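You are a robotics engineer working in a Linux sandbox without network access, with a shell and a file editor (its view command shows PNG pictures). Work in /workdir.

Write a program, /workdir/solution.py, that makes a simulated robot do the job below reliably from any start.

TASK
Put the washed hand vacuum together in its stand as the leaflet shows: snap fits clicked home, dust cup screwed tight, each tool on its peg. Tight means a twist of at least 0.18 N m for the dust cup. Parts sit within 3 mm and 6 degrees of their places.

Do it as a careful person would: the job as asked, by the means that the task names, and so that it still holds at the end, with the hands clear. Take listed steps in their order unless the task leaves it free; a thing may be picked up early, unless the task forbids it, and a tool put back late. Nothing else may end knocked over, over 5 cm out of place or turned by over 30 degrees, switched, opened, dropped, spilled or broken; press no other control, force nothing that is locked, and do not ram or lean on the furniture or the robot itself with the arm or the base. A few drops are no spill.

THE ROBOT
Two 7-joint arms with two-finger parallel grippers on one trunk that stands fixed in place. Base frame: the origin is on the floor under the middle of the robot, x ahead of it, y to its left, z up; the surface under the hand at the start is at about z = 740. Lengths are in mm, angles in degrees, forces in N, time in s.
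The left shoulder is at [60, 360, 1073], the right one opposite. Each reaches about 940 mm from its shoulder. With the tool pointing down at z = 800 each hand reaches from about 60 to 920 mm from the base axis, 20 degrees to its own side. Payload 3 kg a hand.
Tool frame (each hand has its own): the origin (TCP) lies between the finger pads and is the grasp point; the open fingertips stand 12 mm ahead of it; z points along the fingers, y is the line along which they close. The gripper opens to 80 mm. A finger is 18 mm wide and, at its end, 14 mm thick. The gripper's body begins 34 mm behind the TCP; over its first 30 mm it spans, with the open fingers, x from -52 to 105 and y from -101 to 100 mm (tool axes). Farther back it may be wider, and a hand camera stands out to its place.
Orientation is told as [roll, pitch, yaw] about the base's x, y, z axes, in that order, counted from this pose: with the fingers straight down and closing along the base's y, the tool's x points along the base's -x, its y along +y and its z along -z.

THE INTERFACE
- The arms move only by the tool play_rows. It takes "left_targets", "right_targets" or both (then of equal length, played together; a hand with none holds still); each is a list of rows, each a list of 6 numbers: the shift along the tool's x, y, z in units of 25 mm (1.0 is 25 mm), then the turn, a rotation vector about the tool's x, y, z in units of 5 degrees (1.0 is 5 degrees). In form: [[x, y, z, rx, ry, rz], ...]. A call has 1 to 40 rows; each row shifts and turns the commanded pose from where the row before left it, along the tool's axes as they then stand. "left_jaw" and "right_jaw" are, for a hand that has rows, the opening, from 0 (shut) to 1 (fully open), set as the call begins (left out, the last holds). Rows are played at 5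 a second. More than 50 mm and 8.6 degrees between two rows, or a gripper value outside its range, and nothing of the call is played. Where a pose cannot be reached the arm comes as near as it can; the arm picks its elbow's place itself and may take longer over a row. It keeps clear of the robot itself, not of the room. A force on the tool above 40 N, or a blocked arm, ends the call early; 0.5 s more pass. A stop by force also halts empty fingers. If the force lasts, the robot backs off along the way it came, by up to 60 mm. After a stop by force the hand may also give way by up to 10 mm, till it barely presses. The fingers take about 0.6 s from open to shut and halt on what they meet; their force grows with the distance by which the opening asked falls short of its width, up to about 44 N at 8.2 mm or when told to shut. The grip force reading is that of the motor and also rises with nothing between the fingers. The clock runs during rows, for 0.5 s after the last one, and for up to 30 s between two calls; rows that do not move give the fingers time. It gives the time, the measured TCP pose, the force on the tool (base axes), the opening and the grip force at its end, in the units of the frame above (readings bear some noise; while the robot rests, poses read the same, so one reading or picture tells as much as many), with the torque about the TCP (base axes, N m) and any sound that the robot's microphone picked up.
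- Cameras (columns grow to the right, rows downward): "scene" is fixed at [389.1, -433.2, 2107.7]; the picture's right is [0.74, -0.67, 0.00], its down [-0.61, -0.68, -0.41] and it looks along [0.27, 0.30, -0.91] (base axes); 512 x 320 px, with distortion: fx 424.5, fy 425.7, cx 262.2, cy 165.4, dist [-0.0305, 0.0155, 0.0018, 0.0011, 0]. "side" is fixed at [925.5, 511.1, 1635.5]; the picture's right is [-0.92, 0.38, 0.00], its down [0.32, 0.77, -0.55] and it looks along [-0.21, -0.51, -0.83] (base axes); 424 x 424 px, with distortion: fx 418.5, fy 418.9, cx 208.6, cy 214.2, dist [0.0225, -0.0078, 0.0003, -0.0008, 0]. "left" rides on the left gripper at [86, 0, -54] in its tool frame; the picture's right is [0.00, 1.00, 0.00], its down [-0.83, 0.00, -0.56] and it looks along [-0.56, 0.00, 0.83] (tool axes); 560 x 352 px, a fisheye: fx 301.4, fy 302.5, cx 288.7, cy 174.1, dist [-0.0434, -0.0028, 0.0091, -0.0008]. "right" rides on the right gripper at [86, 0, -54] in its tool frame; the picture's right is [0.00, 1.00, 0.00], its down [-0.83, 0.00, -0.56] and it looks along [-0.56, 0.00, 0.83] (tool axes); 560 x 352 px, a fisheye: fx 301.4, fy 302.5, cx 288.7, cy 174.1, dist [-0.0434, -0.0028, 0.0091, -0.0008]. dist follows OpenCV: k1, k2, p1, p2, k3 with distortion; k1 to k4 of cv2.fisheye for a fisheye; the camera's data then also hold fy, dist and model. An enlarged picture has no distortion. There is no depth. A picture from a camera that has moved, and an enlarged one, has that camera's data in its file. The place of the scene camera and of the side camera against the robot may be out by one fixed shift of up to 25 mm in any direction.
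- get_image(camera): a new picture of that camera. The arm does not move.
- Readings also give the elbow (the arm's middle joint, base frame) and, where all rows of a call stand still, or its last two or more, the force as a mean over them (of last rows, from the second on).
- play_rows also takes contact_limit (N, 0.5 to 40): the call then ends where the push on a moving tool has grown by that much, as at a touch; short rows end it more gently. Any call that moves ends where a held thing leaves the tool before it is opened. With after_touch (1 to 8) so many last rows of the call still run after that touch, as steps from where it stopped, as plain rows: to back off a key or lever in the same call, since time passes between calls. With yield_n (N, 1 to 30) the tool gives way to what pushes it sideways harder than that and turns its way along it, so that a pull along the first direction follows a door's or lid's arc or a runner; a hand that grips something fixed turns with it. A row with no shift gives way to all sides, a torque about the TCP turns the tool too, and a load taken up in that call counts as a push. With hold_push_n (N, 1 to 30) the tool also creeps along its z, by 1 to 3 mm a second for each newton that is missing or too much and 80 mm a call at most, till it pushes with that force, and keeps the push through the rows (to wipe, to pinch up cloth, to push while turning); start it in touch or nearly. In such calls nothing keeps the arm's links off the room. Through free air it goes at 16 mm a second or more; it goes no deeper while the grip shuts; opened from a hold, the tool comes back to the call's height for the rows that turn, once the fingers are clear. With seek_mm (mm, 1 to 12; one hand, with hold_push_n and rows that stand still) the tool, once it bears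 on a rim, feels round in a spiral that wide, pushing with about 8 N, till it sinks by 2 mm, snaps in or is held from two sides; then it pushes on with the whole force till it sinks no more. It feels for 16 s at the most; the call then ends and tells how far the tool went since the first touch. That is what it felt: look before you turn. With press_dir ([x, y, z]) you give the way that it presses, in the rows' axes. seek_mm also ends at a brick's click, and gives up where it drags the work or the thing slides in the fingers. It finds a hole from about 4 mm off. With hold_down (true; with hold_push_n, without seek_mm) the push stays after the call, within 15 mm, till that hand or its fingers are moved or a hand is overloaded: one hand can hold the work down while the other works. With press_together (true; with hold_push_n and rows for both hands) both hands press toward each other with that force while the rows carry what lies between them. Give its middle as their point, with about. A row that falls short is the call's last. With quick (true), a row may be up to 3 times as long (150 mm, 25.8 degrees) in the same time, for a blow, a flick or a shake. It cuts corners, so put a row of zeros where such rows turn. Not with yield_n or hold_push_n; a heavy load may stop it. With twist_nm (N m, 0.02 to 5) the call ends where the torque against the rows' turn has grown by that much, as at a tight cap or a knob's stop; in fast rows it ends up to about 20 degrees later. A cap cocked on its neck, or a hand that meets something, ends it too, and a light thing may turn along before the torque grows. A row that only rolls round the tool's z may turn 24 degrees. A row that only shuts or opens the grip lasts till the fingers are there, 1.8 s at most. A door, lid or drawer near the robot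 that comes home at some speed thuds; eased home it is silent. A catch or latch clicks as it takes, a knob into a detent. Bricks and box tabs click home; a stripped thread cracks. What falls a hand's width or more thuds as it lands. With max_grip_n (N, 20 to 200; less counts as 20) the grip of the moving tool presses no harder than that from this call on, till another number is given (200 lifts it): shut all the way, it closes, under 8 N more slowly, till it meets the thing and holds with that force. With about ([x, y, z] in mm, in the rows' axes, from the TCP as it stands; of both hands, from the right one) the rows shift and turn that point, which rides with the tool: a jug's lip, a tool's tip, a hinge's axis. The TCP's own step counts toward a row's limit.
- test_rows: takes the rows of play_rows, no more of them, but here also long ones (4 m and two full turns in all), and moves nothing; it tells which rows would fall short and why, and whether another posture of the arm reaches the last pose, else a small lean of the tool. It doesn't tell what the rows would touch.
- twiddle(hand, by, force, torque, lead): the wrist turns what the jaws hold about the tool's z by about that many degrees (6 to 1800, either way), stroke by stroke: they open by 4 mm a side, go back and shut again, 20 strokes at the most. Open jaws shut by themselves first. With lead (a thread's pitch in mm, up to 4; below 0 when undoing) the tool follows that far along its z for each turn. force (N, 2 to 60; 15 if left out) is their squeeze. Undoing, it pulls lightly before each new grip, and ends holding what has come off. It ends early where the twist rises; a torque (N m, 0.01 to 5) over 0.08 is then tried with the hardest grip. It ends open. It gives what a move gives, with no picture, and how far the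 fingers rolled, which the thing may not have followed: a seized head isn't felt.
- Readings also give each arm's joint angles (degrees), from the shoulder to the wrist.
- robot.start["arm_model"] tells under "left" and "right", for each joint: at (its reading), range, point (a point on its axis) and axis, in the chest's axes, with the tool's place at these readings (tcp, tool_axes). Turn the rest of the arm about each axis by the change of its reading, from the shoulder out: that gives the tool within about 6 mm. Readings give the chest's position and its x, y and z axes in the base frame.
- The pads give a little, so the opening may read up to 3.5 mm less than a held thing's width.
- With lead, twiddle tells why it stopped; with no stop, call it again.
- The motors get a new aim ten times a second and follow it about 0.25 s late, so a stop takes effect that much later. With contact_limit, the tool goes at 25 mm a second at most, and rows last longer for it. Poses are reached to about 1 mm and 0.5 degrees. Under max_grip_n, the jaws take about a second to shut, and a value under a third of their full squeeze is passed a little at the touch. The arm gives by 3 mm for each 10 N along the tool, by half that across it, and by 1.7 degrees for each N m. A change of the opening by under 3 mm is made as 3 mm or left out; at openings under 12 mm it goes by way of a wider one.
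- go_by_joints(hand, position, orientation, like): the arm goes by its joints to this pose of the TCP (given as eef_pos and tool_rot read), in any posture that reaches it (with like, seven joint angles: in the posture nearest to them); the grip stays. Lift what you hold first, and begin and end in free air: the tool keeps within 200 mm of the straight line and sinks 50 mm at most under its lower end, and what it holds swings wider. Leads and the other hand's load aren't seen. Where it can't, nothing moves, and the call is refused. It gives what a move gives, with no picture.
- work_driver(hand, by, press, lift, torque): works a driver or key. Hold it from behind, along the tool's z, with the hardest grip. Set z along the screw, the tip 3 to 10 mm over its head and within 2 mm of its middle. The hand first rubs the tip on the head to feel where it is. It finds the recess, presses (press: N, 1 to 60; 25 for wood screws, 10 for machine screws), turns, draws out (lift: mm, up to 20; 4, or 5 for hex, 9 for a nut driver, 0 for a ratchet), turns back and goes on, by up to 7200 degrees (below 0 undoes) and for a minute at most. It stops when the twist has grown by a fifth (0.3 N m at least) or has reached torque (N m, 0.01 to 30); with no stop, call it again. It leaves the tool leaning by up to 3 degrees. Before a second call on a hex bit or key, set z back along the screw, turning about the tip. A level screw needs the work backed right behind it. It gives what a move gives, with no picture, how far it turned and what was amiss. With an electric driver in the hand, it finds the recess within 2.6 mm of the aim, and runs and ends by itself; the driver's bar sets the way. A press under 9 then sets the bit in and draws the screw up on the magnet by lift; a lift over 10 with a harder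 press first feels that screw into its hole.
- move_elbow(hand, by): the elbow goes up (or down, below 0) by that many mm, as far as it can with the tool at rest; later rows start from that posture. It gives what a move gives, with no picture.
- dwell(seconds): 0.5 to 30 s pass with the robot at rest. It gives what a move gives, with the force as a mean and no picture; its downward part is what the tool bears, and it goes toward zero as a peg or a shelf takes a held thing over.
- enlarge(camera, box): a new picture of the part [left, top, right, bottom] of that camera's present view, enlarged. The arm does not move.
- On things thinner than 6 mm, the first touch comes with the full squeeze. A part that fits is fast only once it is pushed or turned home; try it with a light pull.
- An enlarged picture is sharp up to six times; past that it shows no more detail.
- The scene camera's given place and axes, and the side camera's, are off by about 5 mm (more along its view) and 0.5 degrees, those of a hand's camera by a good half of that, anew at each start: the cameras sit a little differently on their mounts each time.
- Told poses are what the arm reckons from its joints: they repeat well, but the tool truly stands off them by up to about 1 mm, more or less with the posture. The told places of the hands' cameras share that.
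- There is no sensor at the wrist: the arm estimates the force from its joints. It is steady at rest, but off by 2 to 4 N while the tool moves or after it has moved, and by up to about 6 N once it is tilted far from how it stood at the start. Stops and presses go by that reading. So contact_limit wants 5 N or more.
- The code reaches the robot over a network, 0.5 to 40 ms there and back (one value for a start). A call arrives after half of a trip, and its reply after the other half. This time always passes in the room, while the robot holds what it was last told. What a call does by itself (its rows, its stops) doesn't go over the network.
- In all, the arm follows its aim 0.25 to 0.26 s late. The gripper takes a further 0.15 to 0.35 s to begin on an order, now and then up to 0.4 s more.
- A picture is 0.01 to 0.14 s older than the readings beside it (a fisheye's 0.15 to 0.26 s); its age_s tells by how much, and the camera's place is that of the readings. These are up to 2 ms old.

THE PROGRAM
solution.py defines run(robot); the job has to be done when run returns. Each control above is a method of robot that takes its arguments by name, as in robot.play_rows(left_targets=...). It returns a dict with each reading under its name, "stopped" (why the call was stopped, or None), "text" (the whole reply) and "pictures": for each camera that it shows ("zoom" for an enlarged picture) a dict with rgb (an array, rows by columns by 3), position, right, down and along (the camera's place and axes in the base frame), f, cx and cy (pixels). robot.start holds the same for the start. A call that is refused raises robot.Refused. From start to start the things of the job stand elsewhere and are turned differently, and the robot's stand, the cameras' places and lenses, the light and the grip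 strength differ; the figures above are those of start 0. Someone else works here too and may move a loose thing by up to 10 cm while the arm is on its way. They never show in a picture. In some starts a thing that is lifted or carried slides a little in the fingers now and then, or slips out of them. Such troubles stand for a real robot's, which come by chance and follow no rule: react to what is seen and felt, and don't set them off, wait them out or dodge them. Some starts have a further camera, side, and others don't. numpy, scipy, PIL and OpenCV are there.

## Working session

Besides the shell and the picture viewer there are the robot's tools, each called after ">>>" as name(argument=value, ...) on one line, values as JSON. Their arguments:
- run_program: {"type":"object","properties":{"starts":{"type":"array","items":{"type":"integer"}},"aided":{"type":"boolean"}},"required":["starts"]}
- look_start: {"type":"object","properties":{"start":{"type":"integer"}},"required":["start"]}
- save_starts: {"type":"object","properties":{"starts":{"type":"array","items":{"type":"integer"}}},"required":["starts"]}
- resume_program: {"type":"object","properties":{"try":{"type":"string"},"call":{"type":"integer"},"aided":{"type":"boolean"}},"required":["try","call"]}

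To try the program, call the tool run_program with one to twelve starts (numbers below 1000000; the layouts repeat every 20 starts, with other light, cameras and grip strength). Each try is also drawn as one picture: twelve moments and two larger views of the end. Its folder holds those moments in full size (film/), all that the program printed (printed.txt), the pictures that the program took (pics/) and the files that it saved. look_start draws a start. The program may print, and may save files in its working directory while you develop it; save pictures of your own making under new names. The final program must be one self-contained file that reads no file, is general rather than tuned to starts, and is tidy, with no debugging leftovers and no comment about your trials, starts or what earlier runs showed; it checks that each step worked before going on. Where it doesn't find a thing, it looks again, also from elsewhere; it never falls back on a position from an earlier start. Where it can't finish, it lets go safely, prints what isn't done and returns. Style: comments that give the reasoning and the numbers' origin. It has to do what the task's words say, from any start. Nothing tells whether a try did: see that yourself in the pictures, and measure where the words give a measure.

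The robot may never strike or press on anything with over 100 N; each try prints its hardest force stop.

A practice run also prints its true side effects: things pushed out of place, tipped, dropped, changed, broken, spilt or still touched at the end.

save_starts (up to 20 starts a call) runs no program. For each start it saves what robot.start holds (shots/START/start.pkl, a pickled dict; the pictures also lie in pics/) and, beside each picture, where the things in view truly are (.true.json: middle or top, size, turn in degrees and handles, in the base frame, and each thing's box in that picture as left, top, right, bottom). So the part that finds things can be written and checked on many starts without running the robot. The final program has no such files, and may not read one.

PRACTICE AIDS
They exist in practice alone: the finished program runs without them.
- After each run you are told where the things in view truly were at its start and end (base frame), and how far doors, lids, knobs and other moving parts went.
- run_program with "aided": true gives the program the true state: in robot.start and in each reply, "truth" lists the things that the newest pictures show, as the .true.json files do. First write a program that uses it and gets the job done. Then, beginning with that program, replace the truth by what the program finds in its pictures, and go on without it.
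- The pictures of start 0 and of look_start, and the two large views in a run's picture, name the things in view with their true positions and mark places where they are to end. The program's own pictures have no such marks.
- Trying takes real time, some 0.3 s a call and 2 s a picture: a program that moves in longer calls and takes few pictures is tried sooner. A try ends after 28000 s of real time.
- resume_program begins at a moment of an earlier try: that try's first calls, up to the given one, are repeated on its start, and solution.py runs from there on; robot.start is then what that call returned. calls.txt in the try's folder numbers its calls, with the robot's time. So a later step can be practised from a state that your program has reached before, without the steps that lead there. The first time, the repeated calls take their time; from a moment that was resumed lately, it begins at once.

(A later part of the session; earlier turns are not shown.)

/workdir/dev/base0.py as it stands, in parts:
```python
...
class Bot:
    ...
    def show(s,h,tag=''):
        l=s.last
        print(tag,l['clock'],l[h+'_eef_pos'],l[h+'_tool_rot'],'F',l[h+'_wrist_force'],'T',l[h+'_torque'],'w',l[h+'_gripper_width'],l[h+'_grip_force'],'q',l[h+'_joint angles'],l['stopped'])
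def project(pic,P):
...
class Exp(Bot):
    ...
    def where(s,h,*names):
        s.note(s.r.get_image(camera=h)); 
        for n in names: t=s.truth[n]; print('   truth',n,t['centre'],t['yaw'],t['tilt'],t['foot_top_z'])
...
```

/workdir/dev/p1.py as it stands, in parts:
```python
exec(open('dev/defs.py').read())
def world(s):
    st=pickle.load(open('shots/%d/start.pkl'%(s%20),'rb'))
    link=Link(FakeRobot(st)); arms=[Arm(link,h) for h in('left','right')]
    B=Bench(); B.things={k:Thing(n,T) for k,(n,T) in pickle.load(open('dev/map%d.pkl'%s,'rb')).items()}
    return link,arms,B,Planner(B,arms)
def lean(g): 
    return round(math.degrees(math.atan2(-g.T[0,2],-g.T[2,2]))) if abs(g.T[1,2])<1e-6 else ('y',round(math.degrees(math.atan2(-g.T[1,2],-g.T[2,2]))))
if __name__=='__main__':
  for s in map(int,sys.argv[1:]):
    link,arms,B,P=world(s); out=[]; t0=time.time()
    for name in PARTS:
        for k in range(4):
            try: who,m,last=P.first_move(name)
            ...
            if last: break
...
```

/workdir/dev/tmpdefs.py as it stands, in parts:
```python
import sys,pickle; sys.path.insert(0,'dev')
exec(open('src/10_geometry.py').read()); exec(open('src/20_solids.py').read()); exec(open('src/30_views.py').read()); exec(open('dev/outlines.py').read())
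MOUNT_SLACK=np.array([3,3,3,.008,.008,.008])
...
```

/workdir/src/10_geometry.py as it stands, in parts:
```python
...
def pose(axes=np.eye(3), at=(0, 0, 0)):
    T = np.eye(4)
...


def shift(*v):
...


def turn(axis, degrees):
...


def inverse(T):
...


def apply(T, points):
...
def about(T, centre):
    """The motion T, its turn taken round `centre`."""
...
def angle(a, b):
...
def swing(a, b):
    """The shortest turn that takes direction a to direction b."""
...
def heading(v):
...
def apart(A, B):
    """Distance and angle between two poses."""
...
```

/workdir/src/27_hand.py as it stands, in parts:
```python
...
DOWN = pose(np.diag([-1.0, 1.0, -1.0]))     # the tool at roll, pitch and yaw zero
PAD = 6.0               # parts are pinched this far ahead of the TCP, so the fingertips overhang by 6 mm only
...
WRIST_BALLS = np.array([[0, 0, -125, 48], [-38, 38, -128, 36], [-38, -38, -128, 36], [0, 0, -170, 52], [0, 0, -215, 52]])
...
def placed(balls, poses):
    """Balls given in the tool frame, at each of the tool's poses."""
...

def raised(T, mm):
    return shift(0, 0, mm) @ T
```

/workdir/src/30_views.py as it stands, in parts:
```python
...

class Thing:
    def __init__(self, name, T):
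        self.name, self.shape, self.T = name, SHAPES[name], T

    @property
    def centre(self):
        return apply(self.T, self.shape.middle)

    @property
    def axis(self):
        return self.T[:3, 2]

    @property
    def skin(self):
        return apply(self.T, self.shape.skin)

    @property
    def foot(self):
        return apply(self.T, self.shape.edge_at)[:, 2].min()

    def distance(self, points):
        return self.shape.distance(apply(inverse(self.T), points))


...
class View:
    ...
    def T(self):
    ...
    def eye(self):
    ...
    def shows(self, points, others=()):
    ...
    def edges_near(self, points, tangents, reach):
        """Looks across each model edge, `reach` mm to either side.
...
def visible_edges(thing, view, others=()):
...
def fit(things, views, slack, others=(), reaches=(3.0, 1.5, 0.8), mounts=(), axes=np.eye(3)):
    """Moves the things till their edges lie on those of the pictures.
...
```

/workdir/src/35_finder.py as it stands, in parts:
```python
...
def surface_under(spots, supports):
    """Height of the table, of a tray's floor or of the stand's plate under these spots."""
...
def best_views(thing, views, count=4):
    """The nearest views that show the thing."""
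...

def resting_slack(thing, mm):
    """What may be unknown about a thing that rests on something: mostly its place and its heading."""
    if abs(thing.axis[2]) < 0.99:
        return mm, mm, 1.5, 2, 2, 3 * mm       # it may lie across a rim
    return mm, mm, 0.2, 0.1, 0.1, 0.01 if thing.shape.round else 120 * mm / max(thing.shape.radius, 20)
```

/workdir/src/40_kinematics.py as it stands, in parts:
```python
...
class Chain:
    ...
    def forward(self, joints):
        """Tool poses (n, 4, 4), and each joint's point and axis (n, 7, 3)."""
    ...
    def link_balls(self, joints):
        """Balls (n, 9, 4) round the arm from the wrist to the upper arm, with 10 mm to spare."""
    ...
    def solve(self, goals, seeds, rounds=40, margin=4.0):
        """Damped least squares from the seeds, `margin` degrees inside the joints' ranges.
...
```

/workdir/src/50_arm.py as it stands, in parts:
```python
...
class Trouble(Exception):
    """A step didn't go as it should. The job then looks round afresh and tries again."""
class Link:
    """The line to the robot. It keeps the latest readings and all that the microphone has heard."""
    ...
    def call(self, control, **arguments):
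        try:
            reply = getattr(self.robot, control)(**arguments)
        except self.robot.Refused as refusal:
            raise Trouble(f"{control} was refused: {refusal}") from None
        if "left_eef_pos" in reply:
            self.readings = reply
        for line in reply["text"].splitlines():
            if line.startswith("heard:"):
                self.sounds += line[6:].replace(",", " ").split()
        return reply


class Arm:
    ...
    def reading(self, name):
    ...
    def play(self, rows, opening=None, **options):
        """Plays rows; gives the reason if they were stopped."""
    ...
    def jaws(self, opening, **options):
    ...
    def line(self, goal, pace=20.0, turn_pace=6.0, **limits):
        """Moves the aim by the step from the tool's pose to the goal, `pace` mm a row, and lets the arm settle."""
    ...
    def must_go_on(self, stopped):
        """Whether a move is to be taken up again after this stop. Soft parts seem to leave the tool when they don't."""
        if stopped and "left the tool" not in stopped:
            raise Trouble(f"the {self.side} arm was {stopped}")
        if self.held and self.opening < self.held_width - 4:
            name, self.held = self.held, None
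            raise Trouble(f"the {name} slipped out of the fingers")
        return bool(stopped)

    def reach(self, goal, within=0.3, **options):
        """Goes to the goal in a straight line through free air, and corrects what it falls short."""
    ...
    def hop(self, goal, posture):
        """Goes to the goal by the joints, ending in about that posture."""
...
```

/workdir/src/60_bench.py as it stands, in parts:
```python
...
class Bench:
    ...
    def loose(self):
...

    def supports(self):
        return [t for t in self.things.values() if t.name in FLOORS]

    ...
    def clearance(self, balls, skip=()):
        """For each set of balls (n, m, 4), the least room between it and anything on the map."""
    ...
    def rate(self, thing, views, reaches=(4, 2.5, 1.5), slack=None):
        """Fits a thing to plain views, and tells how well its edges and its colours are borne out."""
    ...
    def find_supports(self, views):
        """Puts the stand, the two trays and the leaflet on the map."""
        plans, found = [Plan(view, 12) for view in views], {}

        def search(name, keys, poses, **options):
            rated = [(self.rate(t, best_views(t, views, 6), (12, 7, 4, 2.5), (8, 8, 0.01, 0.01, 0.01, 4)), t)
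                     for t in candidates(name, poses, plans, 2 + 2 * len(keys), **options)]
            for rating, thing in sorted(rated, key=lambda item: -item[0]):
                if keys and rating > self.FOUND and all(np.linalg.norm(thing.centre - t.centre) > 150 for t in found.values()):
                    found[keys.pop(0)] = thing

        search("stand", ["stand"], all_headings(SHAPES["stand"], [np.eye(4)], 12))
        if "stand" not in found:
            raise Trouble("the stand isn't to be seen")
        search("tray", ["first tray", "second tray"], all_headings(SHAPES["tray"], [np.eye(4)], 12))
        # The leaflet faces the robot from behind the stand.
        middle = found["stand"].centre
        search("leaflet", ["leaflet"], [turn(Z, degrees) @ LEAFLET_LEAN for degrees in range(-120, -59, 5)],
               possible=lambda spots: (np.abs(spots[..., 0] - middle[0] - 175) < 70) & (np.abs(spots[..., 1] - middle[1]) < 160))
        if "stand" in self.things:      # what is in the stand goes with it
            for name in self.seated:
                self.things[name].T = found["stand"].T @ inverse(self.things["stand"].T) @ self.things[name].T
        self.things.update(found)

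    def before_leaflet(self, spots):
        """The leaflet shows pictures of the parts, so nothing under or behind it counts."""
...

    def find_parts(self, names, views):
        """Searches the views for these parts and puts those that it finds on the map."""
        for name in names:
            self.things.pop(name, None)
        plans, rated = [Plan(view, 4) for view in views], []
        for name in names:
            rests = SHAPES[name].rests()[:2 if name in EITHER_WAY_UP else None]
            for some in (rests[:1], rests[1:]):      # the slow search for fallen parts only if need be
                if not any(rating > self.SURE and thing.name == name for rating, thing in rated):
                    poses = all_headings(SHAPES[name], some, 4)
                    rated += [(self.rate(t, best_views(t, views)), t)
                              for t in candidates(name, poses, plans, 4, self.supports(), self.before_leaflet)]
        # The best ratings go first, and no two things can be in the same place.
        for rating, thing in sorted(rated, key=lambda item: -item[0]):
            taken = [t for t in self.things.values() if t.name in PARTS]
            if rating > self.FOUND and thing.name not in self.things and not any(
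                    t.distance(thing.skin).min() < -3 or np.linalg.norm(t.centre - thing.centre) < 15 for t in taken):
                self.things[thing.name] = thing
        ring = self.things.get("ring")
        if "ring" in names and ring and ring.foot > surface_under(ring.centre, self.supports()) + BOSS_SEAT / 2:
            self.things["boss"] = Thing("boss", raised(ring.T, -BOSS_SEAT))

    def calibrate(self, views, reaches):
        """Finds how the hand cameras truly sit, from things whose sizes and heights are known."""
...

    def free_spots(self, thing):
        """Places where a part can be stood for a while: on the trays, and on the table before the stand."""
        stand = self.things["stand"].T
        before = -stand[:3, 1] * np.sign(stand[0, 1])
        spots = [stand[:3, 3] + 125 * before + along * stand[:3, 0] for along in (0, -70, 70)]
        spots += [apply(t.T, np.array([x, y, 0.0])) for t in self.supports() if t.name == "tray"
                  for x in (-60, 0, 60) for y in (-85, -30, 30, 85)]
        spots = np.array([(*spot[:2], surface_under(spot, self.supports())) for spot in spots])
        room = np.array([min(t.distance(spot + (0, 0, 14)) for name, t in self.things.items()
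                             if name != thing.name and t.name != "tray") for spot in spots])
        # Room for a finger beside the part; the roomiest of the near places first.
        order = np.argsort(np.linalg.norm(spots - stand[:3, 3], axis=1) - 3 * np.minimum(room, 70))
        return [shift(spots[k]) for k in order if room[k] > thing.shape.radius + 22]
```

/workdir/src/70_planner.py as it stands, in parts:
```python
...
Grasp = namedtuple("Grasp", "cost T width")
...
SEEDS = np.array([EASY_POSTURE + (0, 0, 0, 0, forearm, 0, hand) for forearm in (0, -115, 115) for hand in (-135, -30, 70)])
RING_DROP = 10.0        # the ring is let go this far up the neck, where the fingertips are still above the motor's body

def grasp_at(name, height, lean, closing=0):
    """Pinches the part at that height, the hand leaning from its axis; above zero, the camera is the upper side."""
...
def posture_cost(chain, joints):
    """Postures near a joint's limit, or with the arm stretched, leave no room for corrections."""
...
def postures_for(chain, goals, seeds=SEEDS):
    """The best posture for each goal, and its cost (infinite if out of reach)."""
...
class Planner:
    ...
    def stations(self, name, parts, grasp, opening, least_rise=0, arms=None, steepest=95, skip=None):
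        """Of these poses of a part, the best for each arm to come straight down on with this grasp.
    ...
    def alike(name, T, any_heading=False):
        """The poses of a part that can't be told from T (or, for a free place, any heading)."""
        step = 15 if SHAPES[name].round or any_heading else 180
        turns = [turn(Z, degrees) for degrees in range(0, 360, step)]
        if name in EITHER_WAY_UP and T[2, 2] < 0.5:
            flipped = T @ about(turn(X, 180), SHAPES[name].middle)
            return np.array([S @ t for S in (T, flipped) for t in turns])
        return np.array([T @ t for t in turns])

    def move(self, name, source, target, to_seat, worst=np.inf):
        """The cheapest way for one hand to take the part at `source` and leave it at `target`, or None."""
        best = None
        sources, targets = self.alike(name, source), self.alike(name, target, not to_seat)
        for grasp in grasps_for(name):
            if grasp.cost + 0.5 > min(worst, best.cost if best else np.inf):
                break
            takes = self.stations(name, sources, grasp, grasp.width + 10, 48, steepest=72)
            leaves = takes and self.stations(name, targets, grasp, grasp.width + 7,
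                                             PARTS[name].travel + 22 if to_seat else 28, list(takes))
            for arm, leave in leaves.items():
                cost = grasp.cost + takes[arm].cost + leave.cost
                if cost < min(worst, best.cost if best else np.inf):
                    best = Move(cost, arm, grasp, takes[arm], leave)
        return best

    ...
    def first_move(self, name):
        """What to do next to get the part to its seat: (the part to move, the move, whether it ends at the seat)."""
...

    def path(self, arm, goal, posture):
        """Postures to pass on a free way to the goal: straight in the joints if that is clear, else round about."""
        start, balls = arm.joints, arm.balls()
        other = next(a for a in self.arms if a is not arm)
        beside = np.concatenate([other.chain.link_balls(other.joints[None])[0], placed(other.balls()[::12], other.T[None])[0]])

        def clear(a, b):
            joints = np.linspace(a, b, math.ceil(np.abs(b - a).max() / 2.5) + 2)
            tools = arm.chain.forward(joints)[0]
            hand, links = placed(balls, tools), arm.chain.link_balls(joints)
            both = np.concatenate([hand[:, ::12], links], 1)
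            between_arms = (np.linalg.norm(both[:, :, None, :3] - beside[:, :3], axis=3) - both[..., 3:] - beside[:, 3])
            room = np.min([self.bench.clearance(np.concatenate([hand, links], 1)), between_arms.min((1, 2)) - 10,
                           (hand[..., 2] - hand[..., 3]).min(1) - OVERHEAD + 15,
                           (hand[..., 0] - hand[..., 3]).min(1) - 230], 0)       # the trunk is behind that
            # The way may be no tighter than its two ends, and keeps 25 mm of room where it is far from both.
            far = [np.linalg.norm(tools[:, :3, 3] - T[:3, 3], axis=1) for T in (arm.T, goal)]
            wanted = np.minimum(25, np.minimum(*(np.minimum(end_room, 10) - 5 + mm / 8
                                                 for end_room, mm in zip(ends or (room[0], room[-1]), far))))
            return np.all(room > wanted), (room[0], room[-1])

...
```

```bash
cd /workdir; cat > src/80_job.py <<'E'
# ======================================================================================
# The job
# ======================================================================================

# Tool poses (x, y outward, yaw) for looking over the table from above the leaflet and the finished
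# vacuum. Each spot shows from several sides. The second round is for things that the first one misses.
SURVEYS = (((700, 450, -90), (720, 180, -90), (640, 100, 0), (720, 30, 90), (700, 250, 90), (580, 350, 0)),
           ((560, 540, 0), (760, 560, -45), (780, 300, -20), (770, 90, 30), (520, 20, 45), (500, 240, 0), (520, 420, 90)))
SURVEY_Z = 1020
PARKING = (420, 420, 1060)

GRIP = 30               # N: pads at this force carry about 40 N of push, more than any snap fit wants
TOUCH = 8               # N: a guarded move ends here, clear of the force reading's 4 N of drift
PRESS = 32              # N: snap fits want up to 25, and the robot stops itself at 40
STIFFNESS = np.array([6.7, 6.7, 1.7])       # N per mm that the aim lies beyond a blocked tool
TIGHT = 0.45            # N m: the 0.18 asked for, with room for the reading's 0.1 of noise
# Where to try next when a part lands on a rim: rings round the aim, as wide as the narrowest chamfer.
SEARCH = [(0, 0), (0, 0)] + [(r * math.cos(a), r * math.sin(a)) for r in (1.3, 2.6) for a in np.arange(0, 720, 120) / 57.3 * 1.25]


class Job:
    def __init__(self, robot):
        self.link = Link(robot)
        self.arms = [Arm(self.link, side) for side in ("left", "right")]
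        self.bench = Bench()
        self.planner = Planner(self.bench, self.arms)
        self.carrying = None        # the move that is under way
        self.screwed = 0.0          # degrees that the cup has been turned since it was put on
        self.tight = False

    # ---- getting about ----

    def travel(self, arm, goal, posture=None):
        if posture is None:
            (posture,), (cost,) = postures_for(arm.chain, goal[None], np.vstack([SEEDS, arm.joints]))
            if cost == np.inf:
                raise Trouble(f"out of the {arm.side} arm's reach")
        way = self.planner.path(arm, goal, posture)
        # The robot finds its own way within a hop, so the hops are kept short.
        stops = [joints for a, b in zip(way, way[1:])
                 for joints in np.linspace(a, b, math.ceil(np.abs((b - a) / (30, 30, 30, 30, 45, 45, 70)).max()) + 1)[1:]]
        for joints in stops[:-1]:
            arm.hop(arm.chain.forward(joints[None])[0][0], joints)
        arm.hop(goal, posture)
        arm.must_go_on(arm.line(goal))

    def park(self, arm):
        goal = shift(np.array(PARKING) * (1, arm.outward, 1)) @ DOWN
        if apart(arm.T, goal)[0] > 20:
            self.travel(arm, goal)

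    def withdraw(self, arm):
        """Lifts the hand, wherever it is, till it is clear of everything."""
        balls = placed(arm.balls(), np.array([raised(arm.T, rise) for rise in Planner.RISES]))
        free = (self.bench.clearance(balls) > 12) & ((balls[..., 2] - balls[..., 3]).min(1) > OVERHEAD)
        if not free[0]:
            arm.line(raised(arm.T, Planner.RISES[free.argmax() if free.any() else -1]), contact_limit=2 * TOUCH)

    # ---- looking ----

    def survey(self):
        """Maps the table. Parts that are still where the map has them aren't searched for again."""
        bench, views = self.bench, []
        for arm in self.arms:
            self.park(arm)
        for poses in SURVEYS:
            for arm in self.arms:
                for x, y, yaw in poses:
                    self.travel(arm, shift(x, y * arm.outward, SURVEY_Z) @ turn(Z, yaw * arm.outward) @ DOWN)
                    views.append(arm.look())
                self.park(arm)
            if not bench.find_supports(views):
                continue
            bench.calibrate(views, (6, 4, 2.5, 1.5))
            bench.forget_moved(views)
            bench.find_parts(bench.missing(), views)
            bench.calibrate(views, (2.5, 1.5, 1))
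            bench.settle()
            if not bench.missing():
                return
        if "stand" not in bench.things:
            raise Trouble("the stand isn't to be seen")

    def locate(self, thing, views, slack, axes=np.eye(3), others=None):
        """Fits a thing to enlarged views; tells whether it is there."""
        return refit(thing, views, slack, self.bench.others(thing) if others is None else others, axes) > SEEN

    def sight_load(self, arm, view):
        """Finds how the part lies in the fingers: it can shift along the pads and swivel between them."""
        load = arm.load
        if not self.locate(load, [view], (1, 0.3, 1, 0.5, 2.5, 0.5), arm.T[:3, :3]):
            arm.held = None
            raise Trouble(f"the {load.name} isn't in the fingers as it should be")
        arm.grip = inverse(arm.T) @ load.T

    def sight_seat(self, name, view, load=()):
        """Finds what the part goes onto, if the view shows it."""
        bench = self.bench
        receiver = bench.things[PARTS[name].onto]
        before, others = receiver.T, [*bench.others(receiver), *load]
        if len(visible_edges(receiver, view, others)) < 40:
            return
        if not self.locate(receiver, [view], (1, 1, 0.3, 0.1, 0.1, 0.01 if receiver.shape.round else 0.2), others=others):
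            raise Trouble(f"the {receiver.name} isn't where it was")
        for other in ["stand", *bench.seated]:
            if bench.things[other] is not receiver:
                bench.things[other].T = receiver.T @ inverse(before) @ bench.things[other].T

    def mouth(self, name):
        """Points round the top of what the part goes onto."""
        seat = self.bench.seat(name)
        return apply(seat, np.array(list(itertools.product((-26, 26), (-26, 26), (PARTS[name].travel, PARTS[name].travel - 20)))))

    # ---- taking and leaving ----

    def come_down(self, arm, thing, grasp, station, opening):
        """Brings the open hand round a part, aiming by two pictures on the way. Gives the nearer one."""
        thing.T = station.part
        arm.jaws(opening)
        self.travel(arm, raised(thing.T @ grasp.T, station.rise), station.posture)
        views = []
        for rise in (None, 32):
            if rise:
                arm.reach(raised(thing.T @ grasp.T, rise), contact_limit=TOUCH)
            views.append(arm.look(thing.skin))
            if not self.locate(thing, views, resting_slack(thing, 1)) or (
                    rise and not self.locate(Thing(thing.name, thing.T), views[1:], resting_slack(thing, 1))):
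                raise Trouble(f"the {thing.name} isn't where it was")
        return views[1]

    def pinch_ring(self, arm, width):
        """A squeeze of over 2 N pops the rubber ring out of the pads, and the jaws are true to 0.3 mm only.

        So its width is felt while its boss still holds it, and openings are tried till one grips lightly.
        """
        arm.jaws(width - 4, max_grip_n=200)
        ask = arm.opening + 0.5
        for _ in range(10):
            arm.jaws(width + 5)
            arm.jaws(ask)
            force = arm.reading("grip_force")
            if 0.35 < force < 1.5:
                return
            ask += (force - 0.9) / 5.4 if force > 0.35 else -0.25       # the jaws push with 5.4 N a millimetre
        raise Trouble("the ring can't be gripped lightly")

    def take(self, name, move):
        """Picks the part up. Gives False, with the hand empty, if it turns out to lie the other way round."""
        arm, grasp, thing = move.arm, move.grasp, self.bench.things[name]
        self.park(next(a for a in self.arms if a is not arm))
        view = self.come_down(arm, thing, grasp, move.source, grasp.width + 10)
        if name == "filter" and wrong_end(thing, view):
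            thing.T = thing.T @ about(turn(X, 180), thing.shape.middle)
            self.withdraw(arm)
            return False
        arm.reach(thing.T @ grasp.T, pace=5, contact_limit=TOUCH)
        if name == "ring":
            self.pinch_ring(arm, grasp.width)
        elif name == "foam":
            arm.jaws(grasp.width - 2, max_grip_n=200)       # enough to carry it, too little to narrow its bore
        else:
            arm.jaws(0, max_grip_n=GRIP)
        if abs(arm.opening - grasp.width + 1.5) > 3.5:
            raise Trouble(f"the fingers closed to {arm.opening:.0f} mm on the {name}")
        arm.held, arm.held_width, arm.grip = name, arm.opening, inverse(grasp.T)
        self.carrying = move._replace(source=move.source._replace(part=thing.T))
        del self.bench.things[name]
        hover = raised(arm.T, move.source.rise)
        arm.must_go_on(arm.line(raised(arm.T, 14), pace=2))
        arm.reach(hover, within=2)
        self.sight_load(arm, arm.look(arm.load.skin))
        return True

    def let_go(self, arm, rise):
        load = arm.load
        arm.jaws(self.carrying.grasp.width + 7)
        self.bench.things[load.name], arm.held, self.carrying = load, None, None
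        arm.reach(raised(arm.T, rise), within=2, contact_limit=2 * TOUCH)

    def put_down(self, arm, station):
        """Leaves the held part on a free place."""
        def tool(rise):
            return raised(station.part, rise) @ inverse(arm.grip)

        self.travel(arm, tool(station.rise), station.posture)
        self.sight_load(arm, arm.look(arm.load.skin))
        arm.reach(tool(12), contact_limit=TOUCH)
        arm.line(tool(-0.5), pace=2, contact_limit=TOUCH)
        name = arm.held
        self.let_go(arm, station.rise)
        self.bench.things[name].T = station.part

    def press(self, arm, idle, force, depth, click=None):
        """Pushes straight down, up to that force, by `depth` at most or till a click; then eases off."""
        start, pushed, heard = arm.T[:3, 3], np.zeros(3), len(self.link.sounds)
        for _ in range(16):
            load, moved = arm.force - idle, arm.T[:3, 3] - start
            if load[2] > force - 1 or -moved[2] > depth or click in self.link.sounds[heard:]:
                break
            # Under load the arm also gives sideways; that would tip the work, so it is steered back.
            step = np.r_[0.7 * (load / STIFFNESS - moved)[:2], -min(2.5, (force - load[2]) / STIFFNESS[2])]
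            if arm.line(shift(step) @ arm.T):
                return          # a stop sets the aim back to the tool by itself
            pushed += step
        arm.line(shift(arm.T[:3, 3] - start - pushed) @ arm.T)

    def insert(self, arm, station):
        """Lowers the held part into its place and presses it home."""
        name = arm.held
        part = PARTS[name]

        def tool(rise, aside=(0, 0)):
            seat = self.bench.seat(name)
            return shift(*aside, rise) @ pose(station.part[:3, :3], seat[:3, 3]) @ inverse(arm.grip)

        def look():
            view = arm.look(np.concatenate([arm.load.skin, self.mouth(name)]))
            self.sight_load(arm, view)
            self.sight_seat(name, view, [arm.load])

        end = RING_DROP if name == "ring" else 0
        self.travel(arm, tool(end + station.rise), station.posture)
        # A hand that leans far has the seat under its camera's chin; it stands back for the first look.
        back = -50 * arm.T[:2, 2] * (arm.T[2, 0] > 0.5)
        arm.reach(tool(end + station.rise, back), within=1)
        look()
        arm.reach(tool(end + station.rise), within=1)
        for aside in SEARCH:
            arm.reach(tool(part.travel + 6), contact_limit=TOUCH)
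            look()
            arm.reach(tool(part.travel + 3, aside), within=0.2, contact_limit=TOUCH)
            idle = arm.force
            for _ in range(3):
                stopped = arm.line(tool(end - 0.5, aside), pace=1.5, contact_limit=TOUCH)
                if not stopped or "left the tool" not in stopped:
                    break
            gap = arm.load.T[2, 3] - self.bench.seat(name)[2, 3] - end
            if gap < 4:
                break
            arm.line(raised(arm.T, part.travel + 5 - gap - end), pace=3)
        else:
            raise Trouble(f"the {name} doesn't go in")
        if part.snaps and "snap" not in self.link.sounds:
            self.press(arm, idle, PRESS, gap + 3, "snap")
        elif gap > 1 and name not in ("ring", "foam", "cup"):
            self.press(arm, idle, PRESS / 2, gap)
        self.let_go(arm, station.rise)

    def tamp(self, name):
        """Presses a part home with the fingertips. Those for the ring and the foam straddle what these are on."""
        thing, opening = self.bench.things[name], dict(ring=42, foam=27).get(name, 0)
        grasp = Grasp(0, shift(0, 0, thing.shape.height) @ DOWN @ shift(0, 0, -12), opening)
        upright = raised(self.bench.seat(name), thing.centre[2] - thing.shape.middle[2] - self.bench.seat(name)[2, 3])
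        choices = self.planner.stations(name, Planner.alike(name, upright), grasp, opening, 28, skip=(name, PARTS[name].onto))
        if not choices:
            raise Trouble(f"no hand can press on the {name}")
        arm, station = min(choices.items(), key=lambda item: item[1].cost)
        self.park(next(a for a in self.arms if a is not arm))
        arm.jaws(opening, max_grip_n=200)
        self.travel(arm, raised(station.part @ grasp.T, station.rise), station.posture)
        arm.reach(raised(station.part @ grasp.T, 8), within=0.2, contact_limit=TOUCH)
        idle, home = arm.force, self.bench.seat(name)[2, 3] + thing.shape.height + 12
        arm.line(raised(arm.T, home - 1 - arm.T[2, 3]), pace=1.5, contact_limit=TOUCH)
        self.press(arm, idle, PRESS + 3 if PARTS[name].snaps or self.tight else TOUCH, arm.T[2, 3] - home + 1.5, "snap")
        arm.reach(raised(arm.T, station.rise), within=2)
        arm.jaws(40)
        return arm

    def sits_home(self, arm, name):
        """Whether a picture shows the part in its place. The map gets the pose that it shows."""
        thing, seat = self.bench.things[name], self.bench.seat(name)
        thing.T = pose(swing(thing.axis, Z)[:3, :3] @ thing.T[:3, :3], seat[:3, 3])
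        view = arm.look(np.concatenate([thing.skin, self.mouth(name)]))
        if not self.locate(thing, [view], (0.3, 0.3, 2, 1.5, 1.5, 0.01 if thing.shape.round else 1)):
            raise Trouble(f"the {name} isn't in its place")
        # The task allows 3 mm and 6 degrees; the picture tells them to about 1 mm and 2 degrees.
        return np.linalg.norm(thing.T[:3, 3] - seat[:3, 3]) < 2.2 and angle(thing.axis, Z) < 4.5

    def install(self, name):
        for _ in range(7):
            what, move, to_seat = self.planner.first_move(name)
            if not self.take(what, move):
                continue
            if not to_seat:
                self.put_down(move.arm, move.target)
                continue
            self.link.sounds.clear()
            self.insert(move.arm, move.target)
            arm = move.arm
            for tamps_left in (2, 1, 0):
                if self.sits_home(arm, name) and (not PARTS[name].snaps or "snap" in self.link.sounds):
                    self.bench.things[name].T[2, 3] = self.bench.seat(name)[2, 3]
                    self.bench.seated.append(name)
                    return
                if tamps_left and (PARTS[name].snaps or name in EITHER_WAY_UP):
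                    arm = self.tamp(name)
                else:
                    break
        raise Trouble(f"the {name} won't go home")

    # ---- the dust cup's thread ----

    def ease(self, arm, idle):
        """Moves a gripping hand sideways till it hardly pushes on the work."""
        load = (arm.force - idle) * (1, 1, 0)
        if np.linalg.norm(load) > 2.5:
            arm.line(shift(0.7 * load / STIFFNESS) @ arm.T)

    def screw_cup(self):
        """One hand holds the motor, which would turn along in the stand; the other turns the cup."""
        bench = self.bench
        (holder, hold, holding), (turner, twist, turning) = self.planner.screwing()
        motor, cup = bench.things["motor"], bench.things["cup"]
        self.park(turner)
        self.come_down(holder, motor, hold, holding, hold.width + 12)
        holder.reach(motor.T @ hold.T, pace=5, contact_limit=TOUCH)
        holder_idle = holder.force
        holder.jaws(0, max_grip_n=20)       # slips at about 0.65 N m, so the thread can't be stripped
        if abs(holder.opening - hold.width) > 3.5:
            raise Trouble("the hand missed the motor")
        self.ease(holder, holder_idle)
        self.come_down(turner, cup, twist, turning, twist.width + 8)
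        start = cup.T @ twist.T

        def torques():
            return np.array([turner.reading("torque")[2], -holder.reading("torque")[2]])

        def roll(degrees, pace, **limits):
            row = [0, 0, CUP_THREAD * pace / 360 / 25, 0, 0, pace / 5]
            before = turner.T
            stopped = turner.play([row] * round(degrees / pace) + [Arm.STILL] * 3, **limits)
            self.screwed += apart(before, turner.T)[1]
            return stopped

        self.link.sounds.clear()
        while not self.tight:
            if self.screwed > 720:
                raise Trouble("the cup's thread doesn't take")
            turner.reach(start, within=0.2, pace=5, turn_pace=8, contact_limit=TOUCH if turner.T[2, 3] > start[2, 3] + 5 else None)
            idle, slack = turner.force, torques()
            turner.jaws(0, max_grip_n=GRIP)
            if abs(turner.opening - twist.width) > 3.5:
                raise Trouble("the hand missed the cup")
            self.ease(turner, idle)
            turner.line(raised(turner.T, -3))        # 5 N, so that the thread catches
            for _ in range(2):
                stopped = roll(STROKE / 2, 3, twist_nm=0.3)
                self.ease(turner, idle)
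                # The twist grows by 0.13 N m a degree once the cup is down on the ring.
                for _ in range(8 if stopped or np.mean(torques() - slack) > 0.2 else 0):
                    if np.mean(torques() - slack) > TIGHT:
                        self.tight = True
                        break
                    roll(1.5, 1.5)
                if self.tight:
                    break
            turner.line(raised(turner.T, 3))
            turner.jaws(twist.width + 8)
        cup.T = raised(bench.seat("cup"), -CUP_THREAD)
        turner.reach(raised(turner.T, turning.rise), within=2, contact_limit=2 * TOUCH)
        self.park(turner)
        holder.jaws(hold.width + 12)
        holder.reach(raised(holder.T, holding.rise), within=2, contact_limit=2 * TOUCH)

    # ---- the whole ----

    def recover(self):
        """Frees both hands after trouble: a held part goes back where it came from."""
        for arm in sorted(self.arms, key=lambda arm: -arm.T[2, 3]):
            try:
                if arm.held:
                    self.withdraw(arm)
                    self.put_down(arm, self.carrying.source)
            except Trouble as trouble:
                print(trouble)
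            arm.held = None
            arm.jaws(min(arm.opening + 10, 80))
            self.withdraw(arm)

    def undone(self):
        return [f"the {name} isn't in its place" for name in PARTS if name not in self.bench.seated] \
            + ["the cup isn't screwed tight"] * (not self.tight)

    def work(self):
        self.survey()
        for name in PARTS:
            if name not in self.bench.seated:
                if name not in self.bench.things:
                    raise Trouble(f"the {name} isn't to be seen")
                self.install(name)
            if name == "cup" and not self.tight:
                self.screw_cup()
        for arm in self.arms:
            self.park(arm)


def run(robot):
    job = Job(robot)
    for _ in range(6):
        try:
            job.work()
            print("The vacuum is put together.")
            return
        except Trouble as trouble:
            print(trouble)
            job.recover()
    print("Not done:", "; ".join(job.undone()))
E
python - <<'E'
p='src/30_views.py'; s=open(p).read()
s=s.rstrip()+'''


def refit(thing, views, slack, others=(), axes=np.eye(3)):
    """Fits one thing with a narrow, a middling and a wide search, and keeps what the pictures bear out best.

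    A wide search alone could lock onto a neighbouring edge although the thing is just where it was thought.
    """
    others, trials = [o for o in others if o is not thing], []
    for handicap, scale, reaches in ((0, 1, (1.5, 0.8, 0.8)), (0.02, 2, (3, 1.5, 0.8, 0.8)), (0.05, 5, (9, 5, 2.5, 1.3, 0.8))):
        trial = Thing(thing.name, thing.T)
        share, = fit([trial], views, [scale * np.array(slack)], others, reaches, axes=axes)
        trials.append((share - handicap, share, trial.T))
    _, share, thing.T = max(trials, key=lambda trial: trial[0])
    return share


'''
s=s.replace('''

class Thing:''','''
SEEN = 0.25         # share of its edges that a thing shows at the least in an enlarged view; bare table gives under 0.1


class Thing:''',1).replace("slanted\n\nSEEN","slanted\nSEEN")
open(p,'w').write(s)

p='src/35_finder.py'; s=open(p).read()
s=s.replace('''def resting_slack''','''def wrong_end(thing, view):
    """The filter's two ends differ only in the hole. Tells whether the one in view belies the pose."""
    foot_in_view = apply(inverse(thing.T), view.eye)[2] < thing.shape.middle[2]
    rim = np.array([(math.cos(a), math.sin(a), 0) for a in np.arange(48) * np.pi / 24])
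    points = apply(thing.T, 6.8 * rim + (0, 0, 0 if foot_in_view else thing.shape.height))
    _, offset, strength = view.edges_near(points, np.cross(Z, rim) @ thing.T[:3, :3].T, 1.5)
    hole = np.max(strength * (np.abs(offset) < 1.5), 1).mean() > 0.3
    return hole != foot_in_view


def resting_slack''')
open(p,'w').write(s)

p='src/60_bench.py'; s=open(p).read()
s=s.replace('''        """Puts the stand, the two trays and the leaflet on the map."""''','''        """Puts the stand, the two trays and the leaflet on the map; tells whether the stand was found."""''')
s=s.replace('''            raise Trouble("the stand isn't to be seen")
''','''            return False
''')
s=s.replace('''        self.things.update(found)
''','''        self.things.update(found)
        return True
''')
s=s.replace('''    def supports(self):''','''    def missing(self):
        return [name for name in PARTS if name not in self.things]

    def supports(self):''')
s=s.replace('''    def find_parts(self, names, views):
        """Searches the views for these parts and puts those that it finds on the map."""
        for name in names:
            self.things.pop(name, None)
''','''    def forget_moved(self, views):
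        """Takes off the map the loose parts that the views don't show for sure where it has them."""
        for name in self.loose():
            if self.rate(self.things[name], best_views(self.things[name], views)) < self.SURE:
                del self.things[name]

    def find_parts(self, names, views):
        """Searches the views for these parts and puts those that it finds on the map."""
''')
s=s.replace('''    def free_spots(self''','''    def settle(self):
        """Pictures tell the height of a lying part to 2 mm only; what it rests on tells it better."""
        for thing in (self.things[name] for name in self.loose()):
            if abs(thing.axis[2]) < 0.99:
                points = apply(thing.T, thing.shape.edge_at)
                gap = min((points[:, 2] - surface_under(points, self.supports())).min(),
                          *(np.min(t.distance(points)) for t in self.supports()))
                if abs(gap) < 3:
                    thing.T = raised(thing.T, -gap)

    def free_spots(self''')
open(p,'w').write(s)

p='src/70_planner.py'; s=open(p).read()
a=s.index('        step = 15 if SHAPES'); b=s.index('    def move(')
s=s[:a]+'''        degrees = np.arange(0, 360, 15 if SHAPES[name].round or any_heading else 180)
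        if SHAPES[name].round and abs(T[2, 2]) < 0.7:       # a lying part can be taken from above only
            degrees = heading(T[2]) + np.add.outer((0, 180), (0, -4, 4, -8, 8, -14, 14, -22, 22)).ravel()
        poses = np.array([T @ turn(Z, d) for d in degrees])
        if name in EITHER_WAY_UP and T[2, 2] < 0.5:
            poses = np.concatenate([poses, poses @ about(turn(X, 180), SHAPES[name].middle)])
        return poses

'''+s[b:]
s=s.replace('''    def path(self''','''    def screwing(self):
        """Who holds the motor from the side and who turns the cup from above: (arm, grasp, station) for each."""
        hold, twist = grasp_at("motor", 14, 86), grasp_at("cup", 50, 0)
        motors, cups = (self.alike(name, self.bench.things[name].T) for name in ("motor", "cup"))
        plans = []
        for holder, turner in itertools.permutations(self.arms):
            # The turner's stroke begins at one heading of the cup and ends some headings before it.
            tools = cups @ twist.T
            first, first_cost = postures_for(turner.chain, tools, SEEDS[:3])
            ends = np.roll(tools, STROKE // 15, 0)
            last, reached = turner.chain.solve(ends, first + (0, 0, 0, 0, 0, 0, -STROKE * turner.chain.axis[6] @ turner.chain.tool[:3, 2] * -1))
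            strain = np.where(reached, first_cost + posture_cost(turner.chain, last), np.inf)
            k = strain.argmin()
            turning = strain[k] < np.inf and self.stations("cup", cups[k:k + 1], twist, twist.width + 8, 48, [turner]).get(turner)
            if not turning:
                continue
            swept = np.concatenate([*turner.chain.link_balls(np.array([first[k], last[k], turning.posture])),
                                    *placed(WRIST_BALLS, tools[k:k + 1])])
            for motor in motors:
                holding = self.stations("motor", motor[None], hold, hold.width + 12, 48, [holder], skip=("motor", "ring")).get(holder)
                if holding:
                    low, _ = holder.chain.solve((motor @ hold.T)[None], holding.posture)
                    room = gaps(holder.chain.link_balls(low)[0], swept).min()
                    if room > 0:
                        plans.append((holding.cost + strain[k] / 2 + max(1 - room / 60, 0),
                                      (holder, hold, holding), (turner, twist, turning)))
        if not plans:
            raise Trouble("the two hands can't both get at the vacuum")
        return min(plans, key=lambda plan: plan[0])[1:]

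    def path(self''')
s=s.replace("first + (0, 0, 0, 0, 0, 0, -STROKE * turner.chain.axis[6] @ turner.chain.tool[:3, 2] * -1)","first + STROKE * np.eye(7)[6] * (turner.chain.axis[6] @ turner.chain.tool[:3, 2])")
s=s.replace('''            between_arms = (np.linalg.norm(both[:, :, None, :3] - beside[:, :3], axis=3) - both[..., 3:] - beside[:, 3])
''','').replace("between_arms.min((1, 2))","gaps(both, beside).min((1, 2))")
s=s.replace('''RING_DROP = 10.0''','''STROKE = 90             # degrees that the cup is turned with one grip; a longer stroke would magnify a miss of its axis
RING_DROP = 10.0''')
open(p,'w').write(s)
p='src/27_hand.py'; s=open(p).read()
s=s.replace('''def raised''','''def gaps(balls, others):
    """The room between each of the balls and each of the others."""
    return np.linalg.norm(balls[..., None, :3] - others[:, :3], axis=-1) - balls[..., 3:] - others[:, 3]


def raised''')
open(p,'w').write(s)
p='src/50_arm.py'; s=open(p).read()
s=s.replace('''            reply = getattr(self.robot, control)(**arguments)''','''            reply = getattr(self.robot, control)(**{key: value for key, value in arguments.items() if value is not None})''')
open(p,'w').write(s)
E
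cat > dev/p4.py <<'E'
exec(open('dev/p1.py').read().split("if __name__")[0])
for s in map(int,sys.argv[1:]):
    link,arms,B,P=world(s); B.settle(); out=[]
    for n in ('battery','motor','ring'): B.things[n].T=B.seat(n); B.seated.append(n)
    f=B.things['filter']
    for flip in (0,1):
        f.T=f.T@about(turn(X,180),f.shape.middle)
        try: who,m,last=P.first_move('filter'); out.append('%s%s:%s l%s h%.0f c%.1f'%(who[:4],'' if last else '>spot',m.arm.side[0],lean(m.grasp),apply(m.grasp.T,PAD*Z)[2],m.cost))
        except Trouble as e: out.append('!!')
    for n in ('filter','foam','strainer','cup'): B.things[n].T=B.seat(n); B.seated.append(n)
    t0=time.time()
    try:
        (h,hg,hs),(t,tg,ts)=P.screwing()
        out.append(('hold',h.side,round(heading((hs.part@hg.T)[:3,2])),round(float(hs.cost),1),int(hs.rise),hs.posture.round().tolist(),'turn',round(float(ts.cost),1),ts.posture.round().tolist()))
    except Trouble as e: out.append('!!'+str(e))
    print(s,B.seat('cup')[:2,3].round(),out,round(time.time()-t0),flush=True)
E
export OMP_NUM_THREADS=1 OPENBLAS_NUM_THREADS=1
timeout 550 python dev/p4.py $(seq 100 109) > dev/a.txt 2>&1 & timeout 550 python dev/p4.py $(seq 110 119) > dev/b.txt 2>&1; wait; cat dev/a.txt dev/b.txt
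```

```text
100 [777.  65.] ['filt:l l-90 h24 c3.4', 'filt:l l70 h24 c2.7', ('hold', 'right', -15, 1.6, 165, [53.0, 49.0, -20.0, 78.0, -98.0, 51.0, -48.0], 'turn', 0.1, [24.0, 50.0, -2.0, 55.0, 2.0, 75.0, 37.0])] 0
101 [677. -36.] ['filt:l l80 h24 c3.7', 'filt:l l90 h24 c3.7', ('hold', 'left', -105, 1.5, 165, [-10.0, 51.0, 38.0, 86.0, 64.0, 70.0, 55.0], 'turn', 0.0, [17.0, 31.0, 14.0, 88.0, -8.0, 62.0, -43.0])] 1
102 [678. 165.] ['filt:l l-70 h24 c3.9', 'filt:l l90 h24 c4.4', ('hold', 'right', -15, 1.6, 165, [59.0, 48.0, -10.0, 78.0, -94.0, 65.0, -52.0], 'turn', 0.0, [21.0, 22.0, -4.0, 102.0, 2.0, 57.0, 46.0])] 0
103 [778.  66.] ['filt:l l-80 h24 c2.8', 'filt:l l70 h24 c2.7', ('hold', 'right', -15, 1.6, 165, [53.0, 49.0, -20.0, 78.0, -98.0, 51.0, -48.0], 'turn', 0.1, [23.0, 50.0, -2.0, 54.0, 2.0, 75.0, 37.0])] 0
104 [777.  66.] ['filt:l l-90 h24 c3.6', 'filt:l l90 h24 c3.5', ('hold', 'right', -15, 1.6, 165, [53.0, 49.0, -20.0, 78.0, -98.0, 51.0, -48.0], 'turn', 0.1, [23.0, 50.0, -2.0, 55.0, 2.0, 75.0, 37.0])] 0
105 [728.  16.] ['filt:l l90 h24 c3.7', 'filt:l l90 h24 c3.6', ('hold', 'left', -90, 1.5, 165, [-17.0, 49.0, 40.0, 90.0, 72.0, 59.0, 51.0], 'turn', 0.1, [22.0, 48.0, 13.0, 60.0, -10.0, 73.0, -41.0])] 1
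106 [678.  15.] ['filt:l l-80 h24 c3.4', 'filt:l l90 h24 c3.6', ('hold', 'right', -30, 1.6, 165, [55.0, 37.0, -11.0, 98.0, -92.0, 73.0, -46.0], 'turn', 0.0, [29.0, 33.0, 1.0, 84.0, -0.0, 63.0, 44.0])] 1
107 [678. 115.] ['filt:l l-60 h24 c2.8', 'filt:l l90 h24 c3.1', ('hold', 'right', -30, 1.6, 165, [58.0, 50.0, -8.0, 76.0, -86.0, 78.0, -55.0], 'turn', 0.0, [22.0, 25.0, -1.0, 97.0, 1.0, 58.0, 36.0])] 0
108 [728. -35.] ['filt:l l80 h24 c3.0', 'filt:l l70 h24 c2.7', ('hold', 'left', 30, 1.6, 165, [54.0, 45.0, -14.0, 84.0, -89.0, 69.0, -51.0], 'turn', 0.0, [17.0, 41.0, 13.0, 71.0, -9.0, 69.0, -45.0])] 1
109 [678. -35.] ['filt:l l70 h24 c2.8', 'filt:l l90 h24 c3.2', ('hold', 'left', 30, 1.6, 165, [56.0, 39.0, -11.0, 94.0, -91.0, 74.0, -47.0], 'turn', 0.0, [17.0, 32.0, 14.0, 87.0, -8.0, 62.0, -43.0])] 1
110 [779. 116.] ['filt:l l-90 h24 c3.6', 'filt:l l90 h24 c3.5', ('hold', 'right', 0, 1.7, 165, [55.0, 52.0, -24.0, 74.0, -109.0, 37.0, -41.0], 'turn', 0.1, [22.0, 45.0, -5.0, 64.0, 4.0, 71.0, 47.0])] 0
111 [677. -34.] ['filt:l l-60 h24 c2.9', 'filt:r l70 h24 c2.8', ('hold', 'left', 30, 1.6, 165, [56.0, 39.0, -11.0, 94.0, -91.0, 74.0, -47.0], 'turn', 0.0, [17.0, 31.0, 14.0, 87.0, -8.0, 62.0, -43.0])] 1
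112 [679. 115.] ['filt:l l-50 h24 c2.8', 'filt:l l70 h17 c3.6', ('hold', 'right', -30, 1.6, 165, [58.0, 50.0, -8.0, 76.0, -86.0, 78.0, -55.0], 'turn', 0.0, [22.0, 25.0, -1.0, 97.0, 1.0, 58.0, 36.0])] 1
113 [728.  65.] ['filt:l l-80 h24 c3.4', 'filt:l l90 h24 c3.6', ('hold', 'right', -30, 1.6, 165, [54.0, 49.0, -12.0, 77.0, -87.0, 71.0, -54.0], 'turn', 0.0, [25.0, 38.0, -1.0, 76.0, 1.0, 66.0, 38.0])] 1
114 [779. 116.] ['filt:l l90 h24 c3.7', 'filt:l l80 h24 c3.3', ('hold', 'right', 0, 1.7, 165, [55.0, 52.0, -24.0, 74.0, -109.0, 37.0, -41.0], 'turn', 0.1, [22.0, 45.0, -5.0, 64.0, 4.0, 71.0, 47.0])] 0
115 [728. 166.] ['filt:l l-80 h24 c2.9', 'filt:l l80 h24 c2.8', ('hold', 'right', 0, 1.6, 165, [58.0, 49.0, -19.0, 77.0, -106.0, 44.0, -44.0], 'turn', 0.0, [21.0, 30.0, -5.0, 88.0, 3.0, 61.0, 44.0])] 0
116 [678. 116.] ['filt:l l-80 h24 c3.4', 'filt:l l90 h24 c3.4', ('hold', 'left', -105, 1.5, 165, [-21.0, 44.0, 31.0, 92.0, 62.0, 83.0, 51.0], 'turn', 0.2, [36.0, 52.0, 4.0, 52.0, -3.0, 76.0, -66.0])] 1
117 [679.  15.] ['filt:l l-70 h24 c2.9', 'filt:l l70 h24 c2.7', ('hold', 'right', -30, 1.6, 165, [55.0, 37.0, -11.0, 97.0, -92.0, 73.0, -46.0], 'turn', 0.0, [29.0, 33.0, 1.0, 84.0, -0.0, 63.0, 44.0])] 1
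118 [728.  65.] ['filt:l l80 h24 c3.5', 'filt:l l90 h24 c3.7', ('hold', 'right', -30, 1.6, 165, [54.0, 49.0, -12.0, 77.0, -87.0, 71.0, -54.0], 'turn', 0.0, [25.0, 38.0, -1.0, 76.0, 1.0, 66.0, 38.0])] 1
119 [729. 115.] ['filt:l l-70 h24 c2.8', 'filt:l l80 h17 c3.1', ('hold', 'right', -15, 1.6, 165, [56.0, 48.0, -15.0, 79.0, -96.0, 58.0, -50.0], 'turn', 0.0, [22.0, 34.0, -2.0, 83.0, 1.0, 63.0, 34.0])] 0
```

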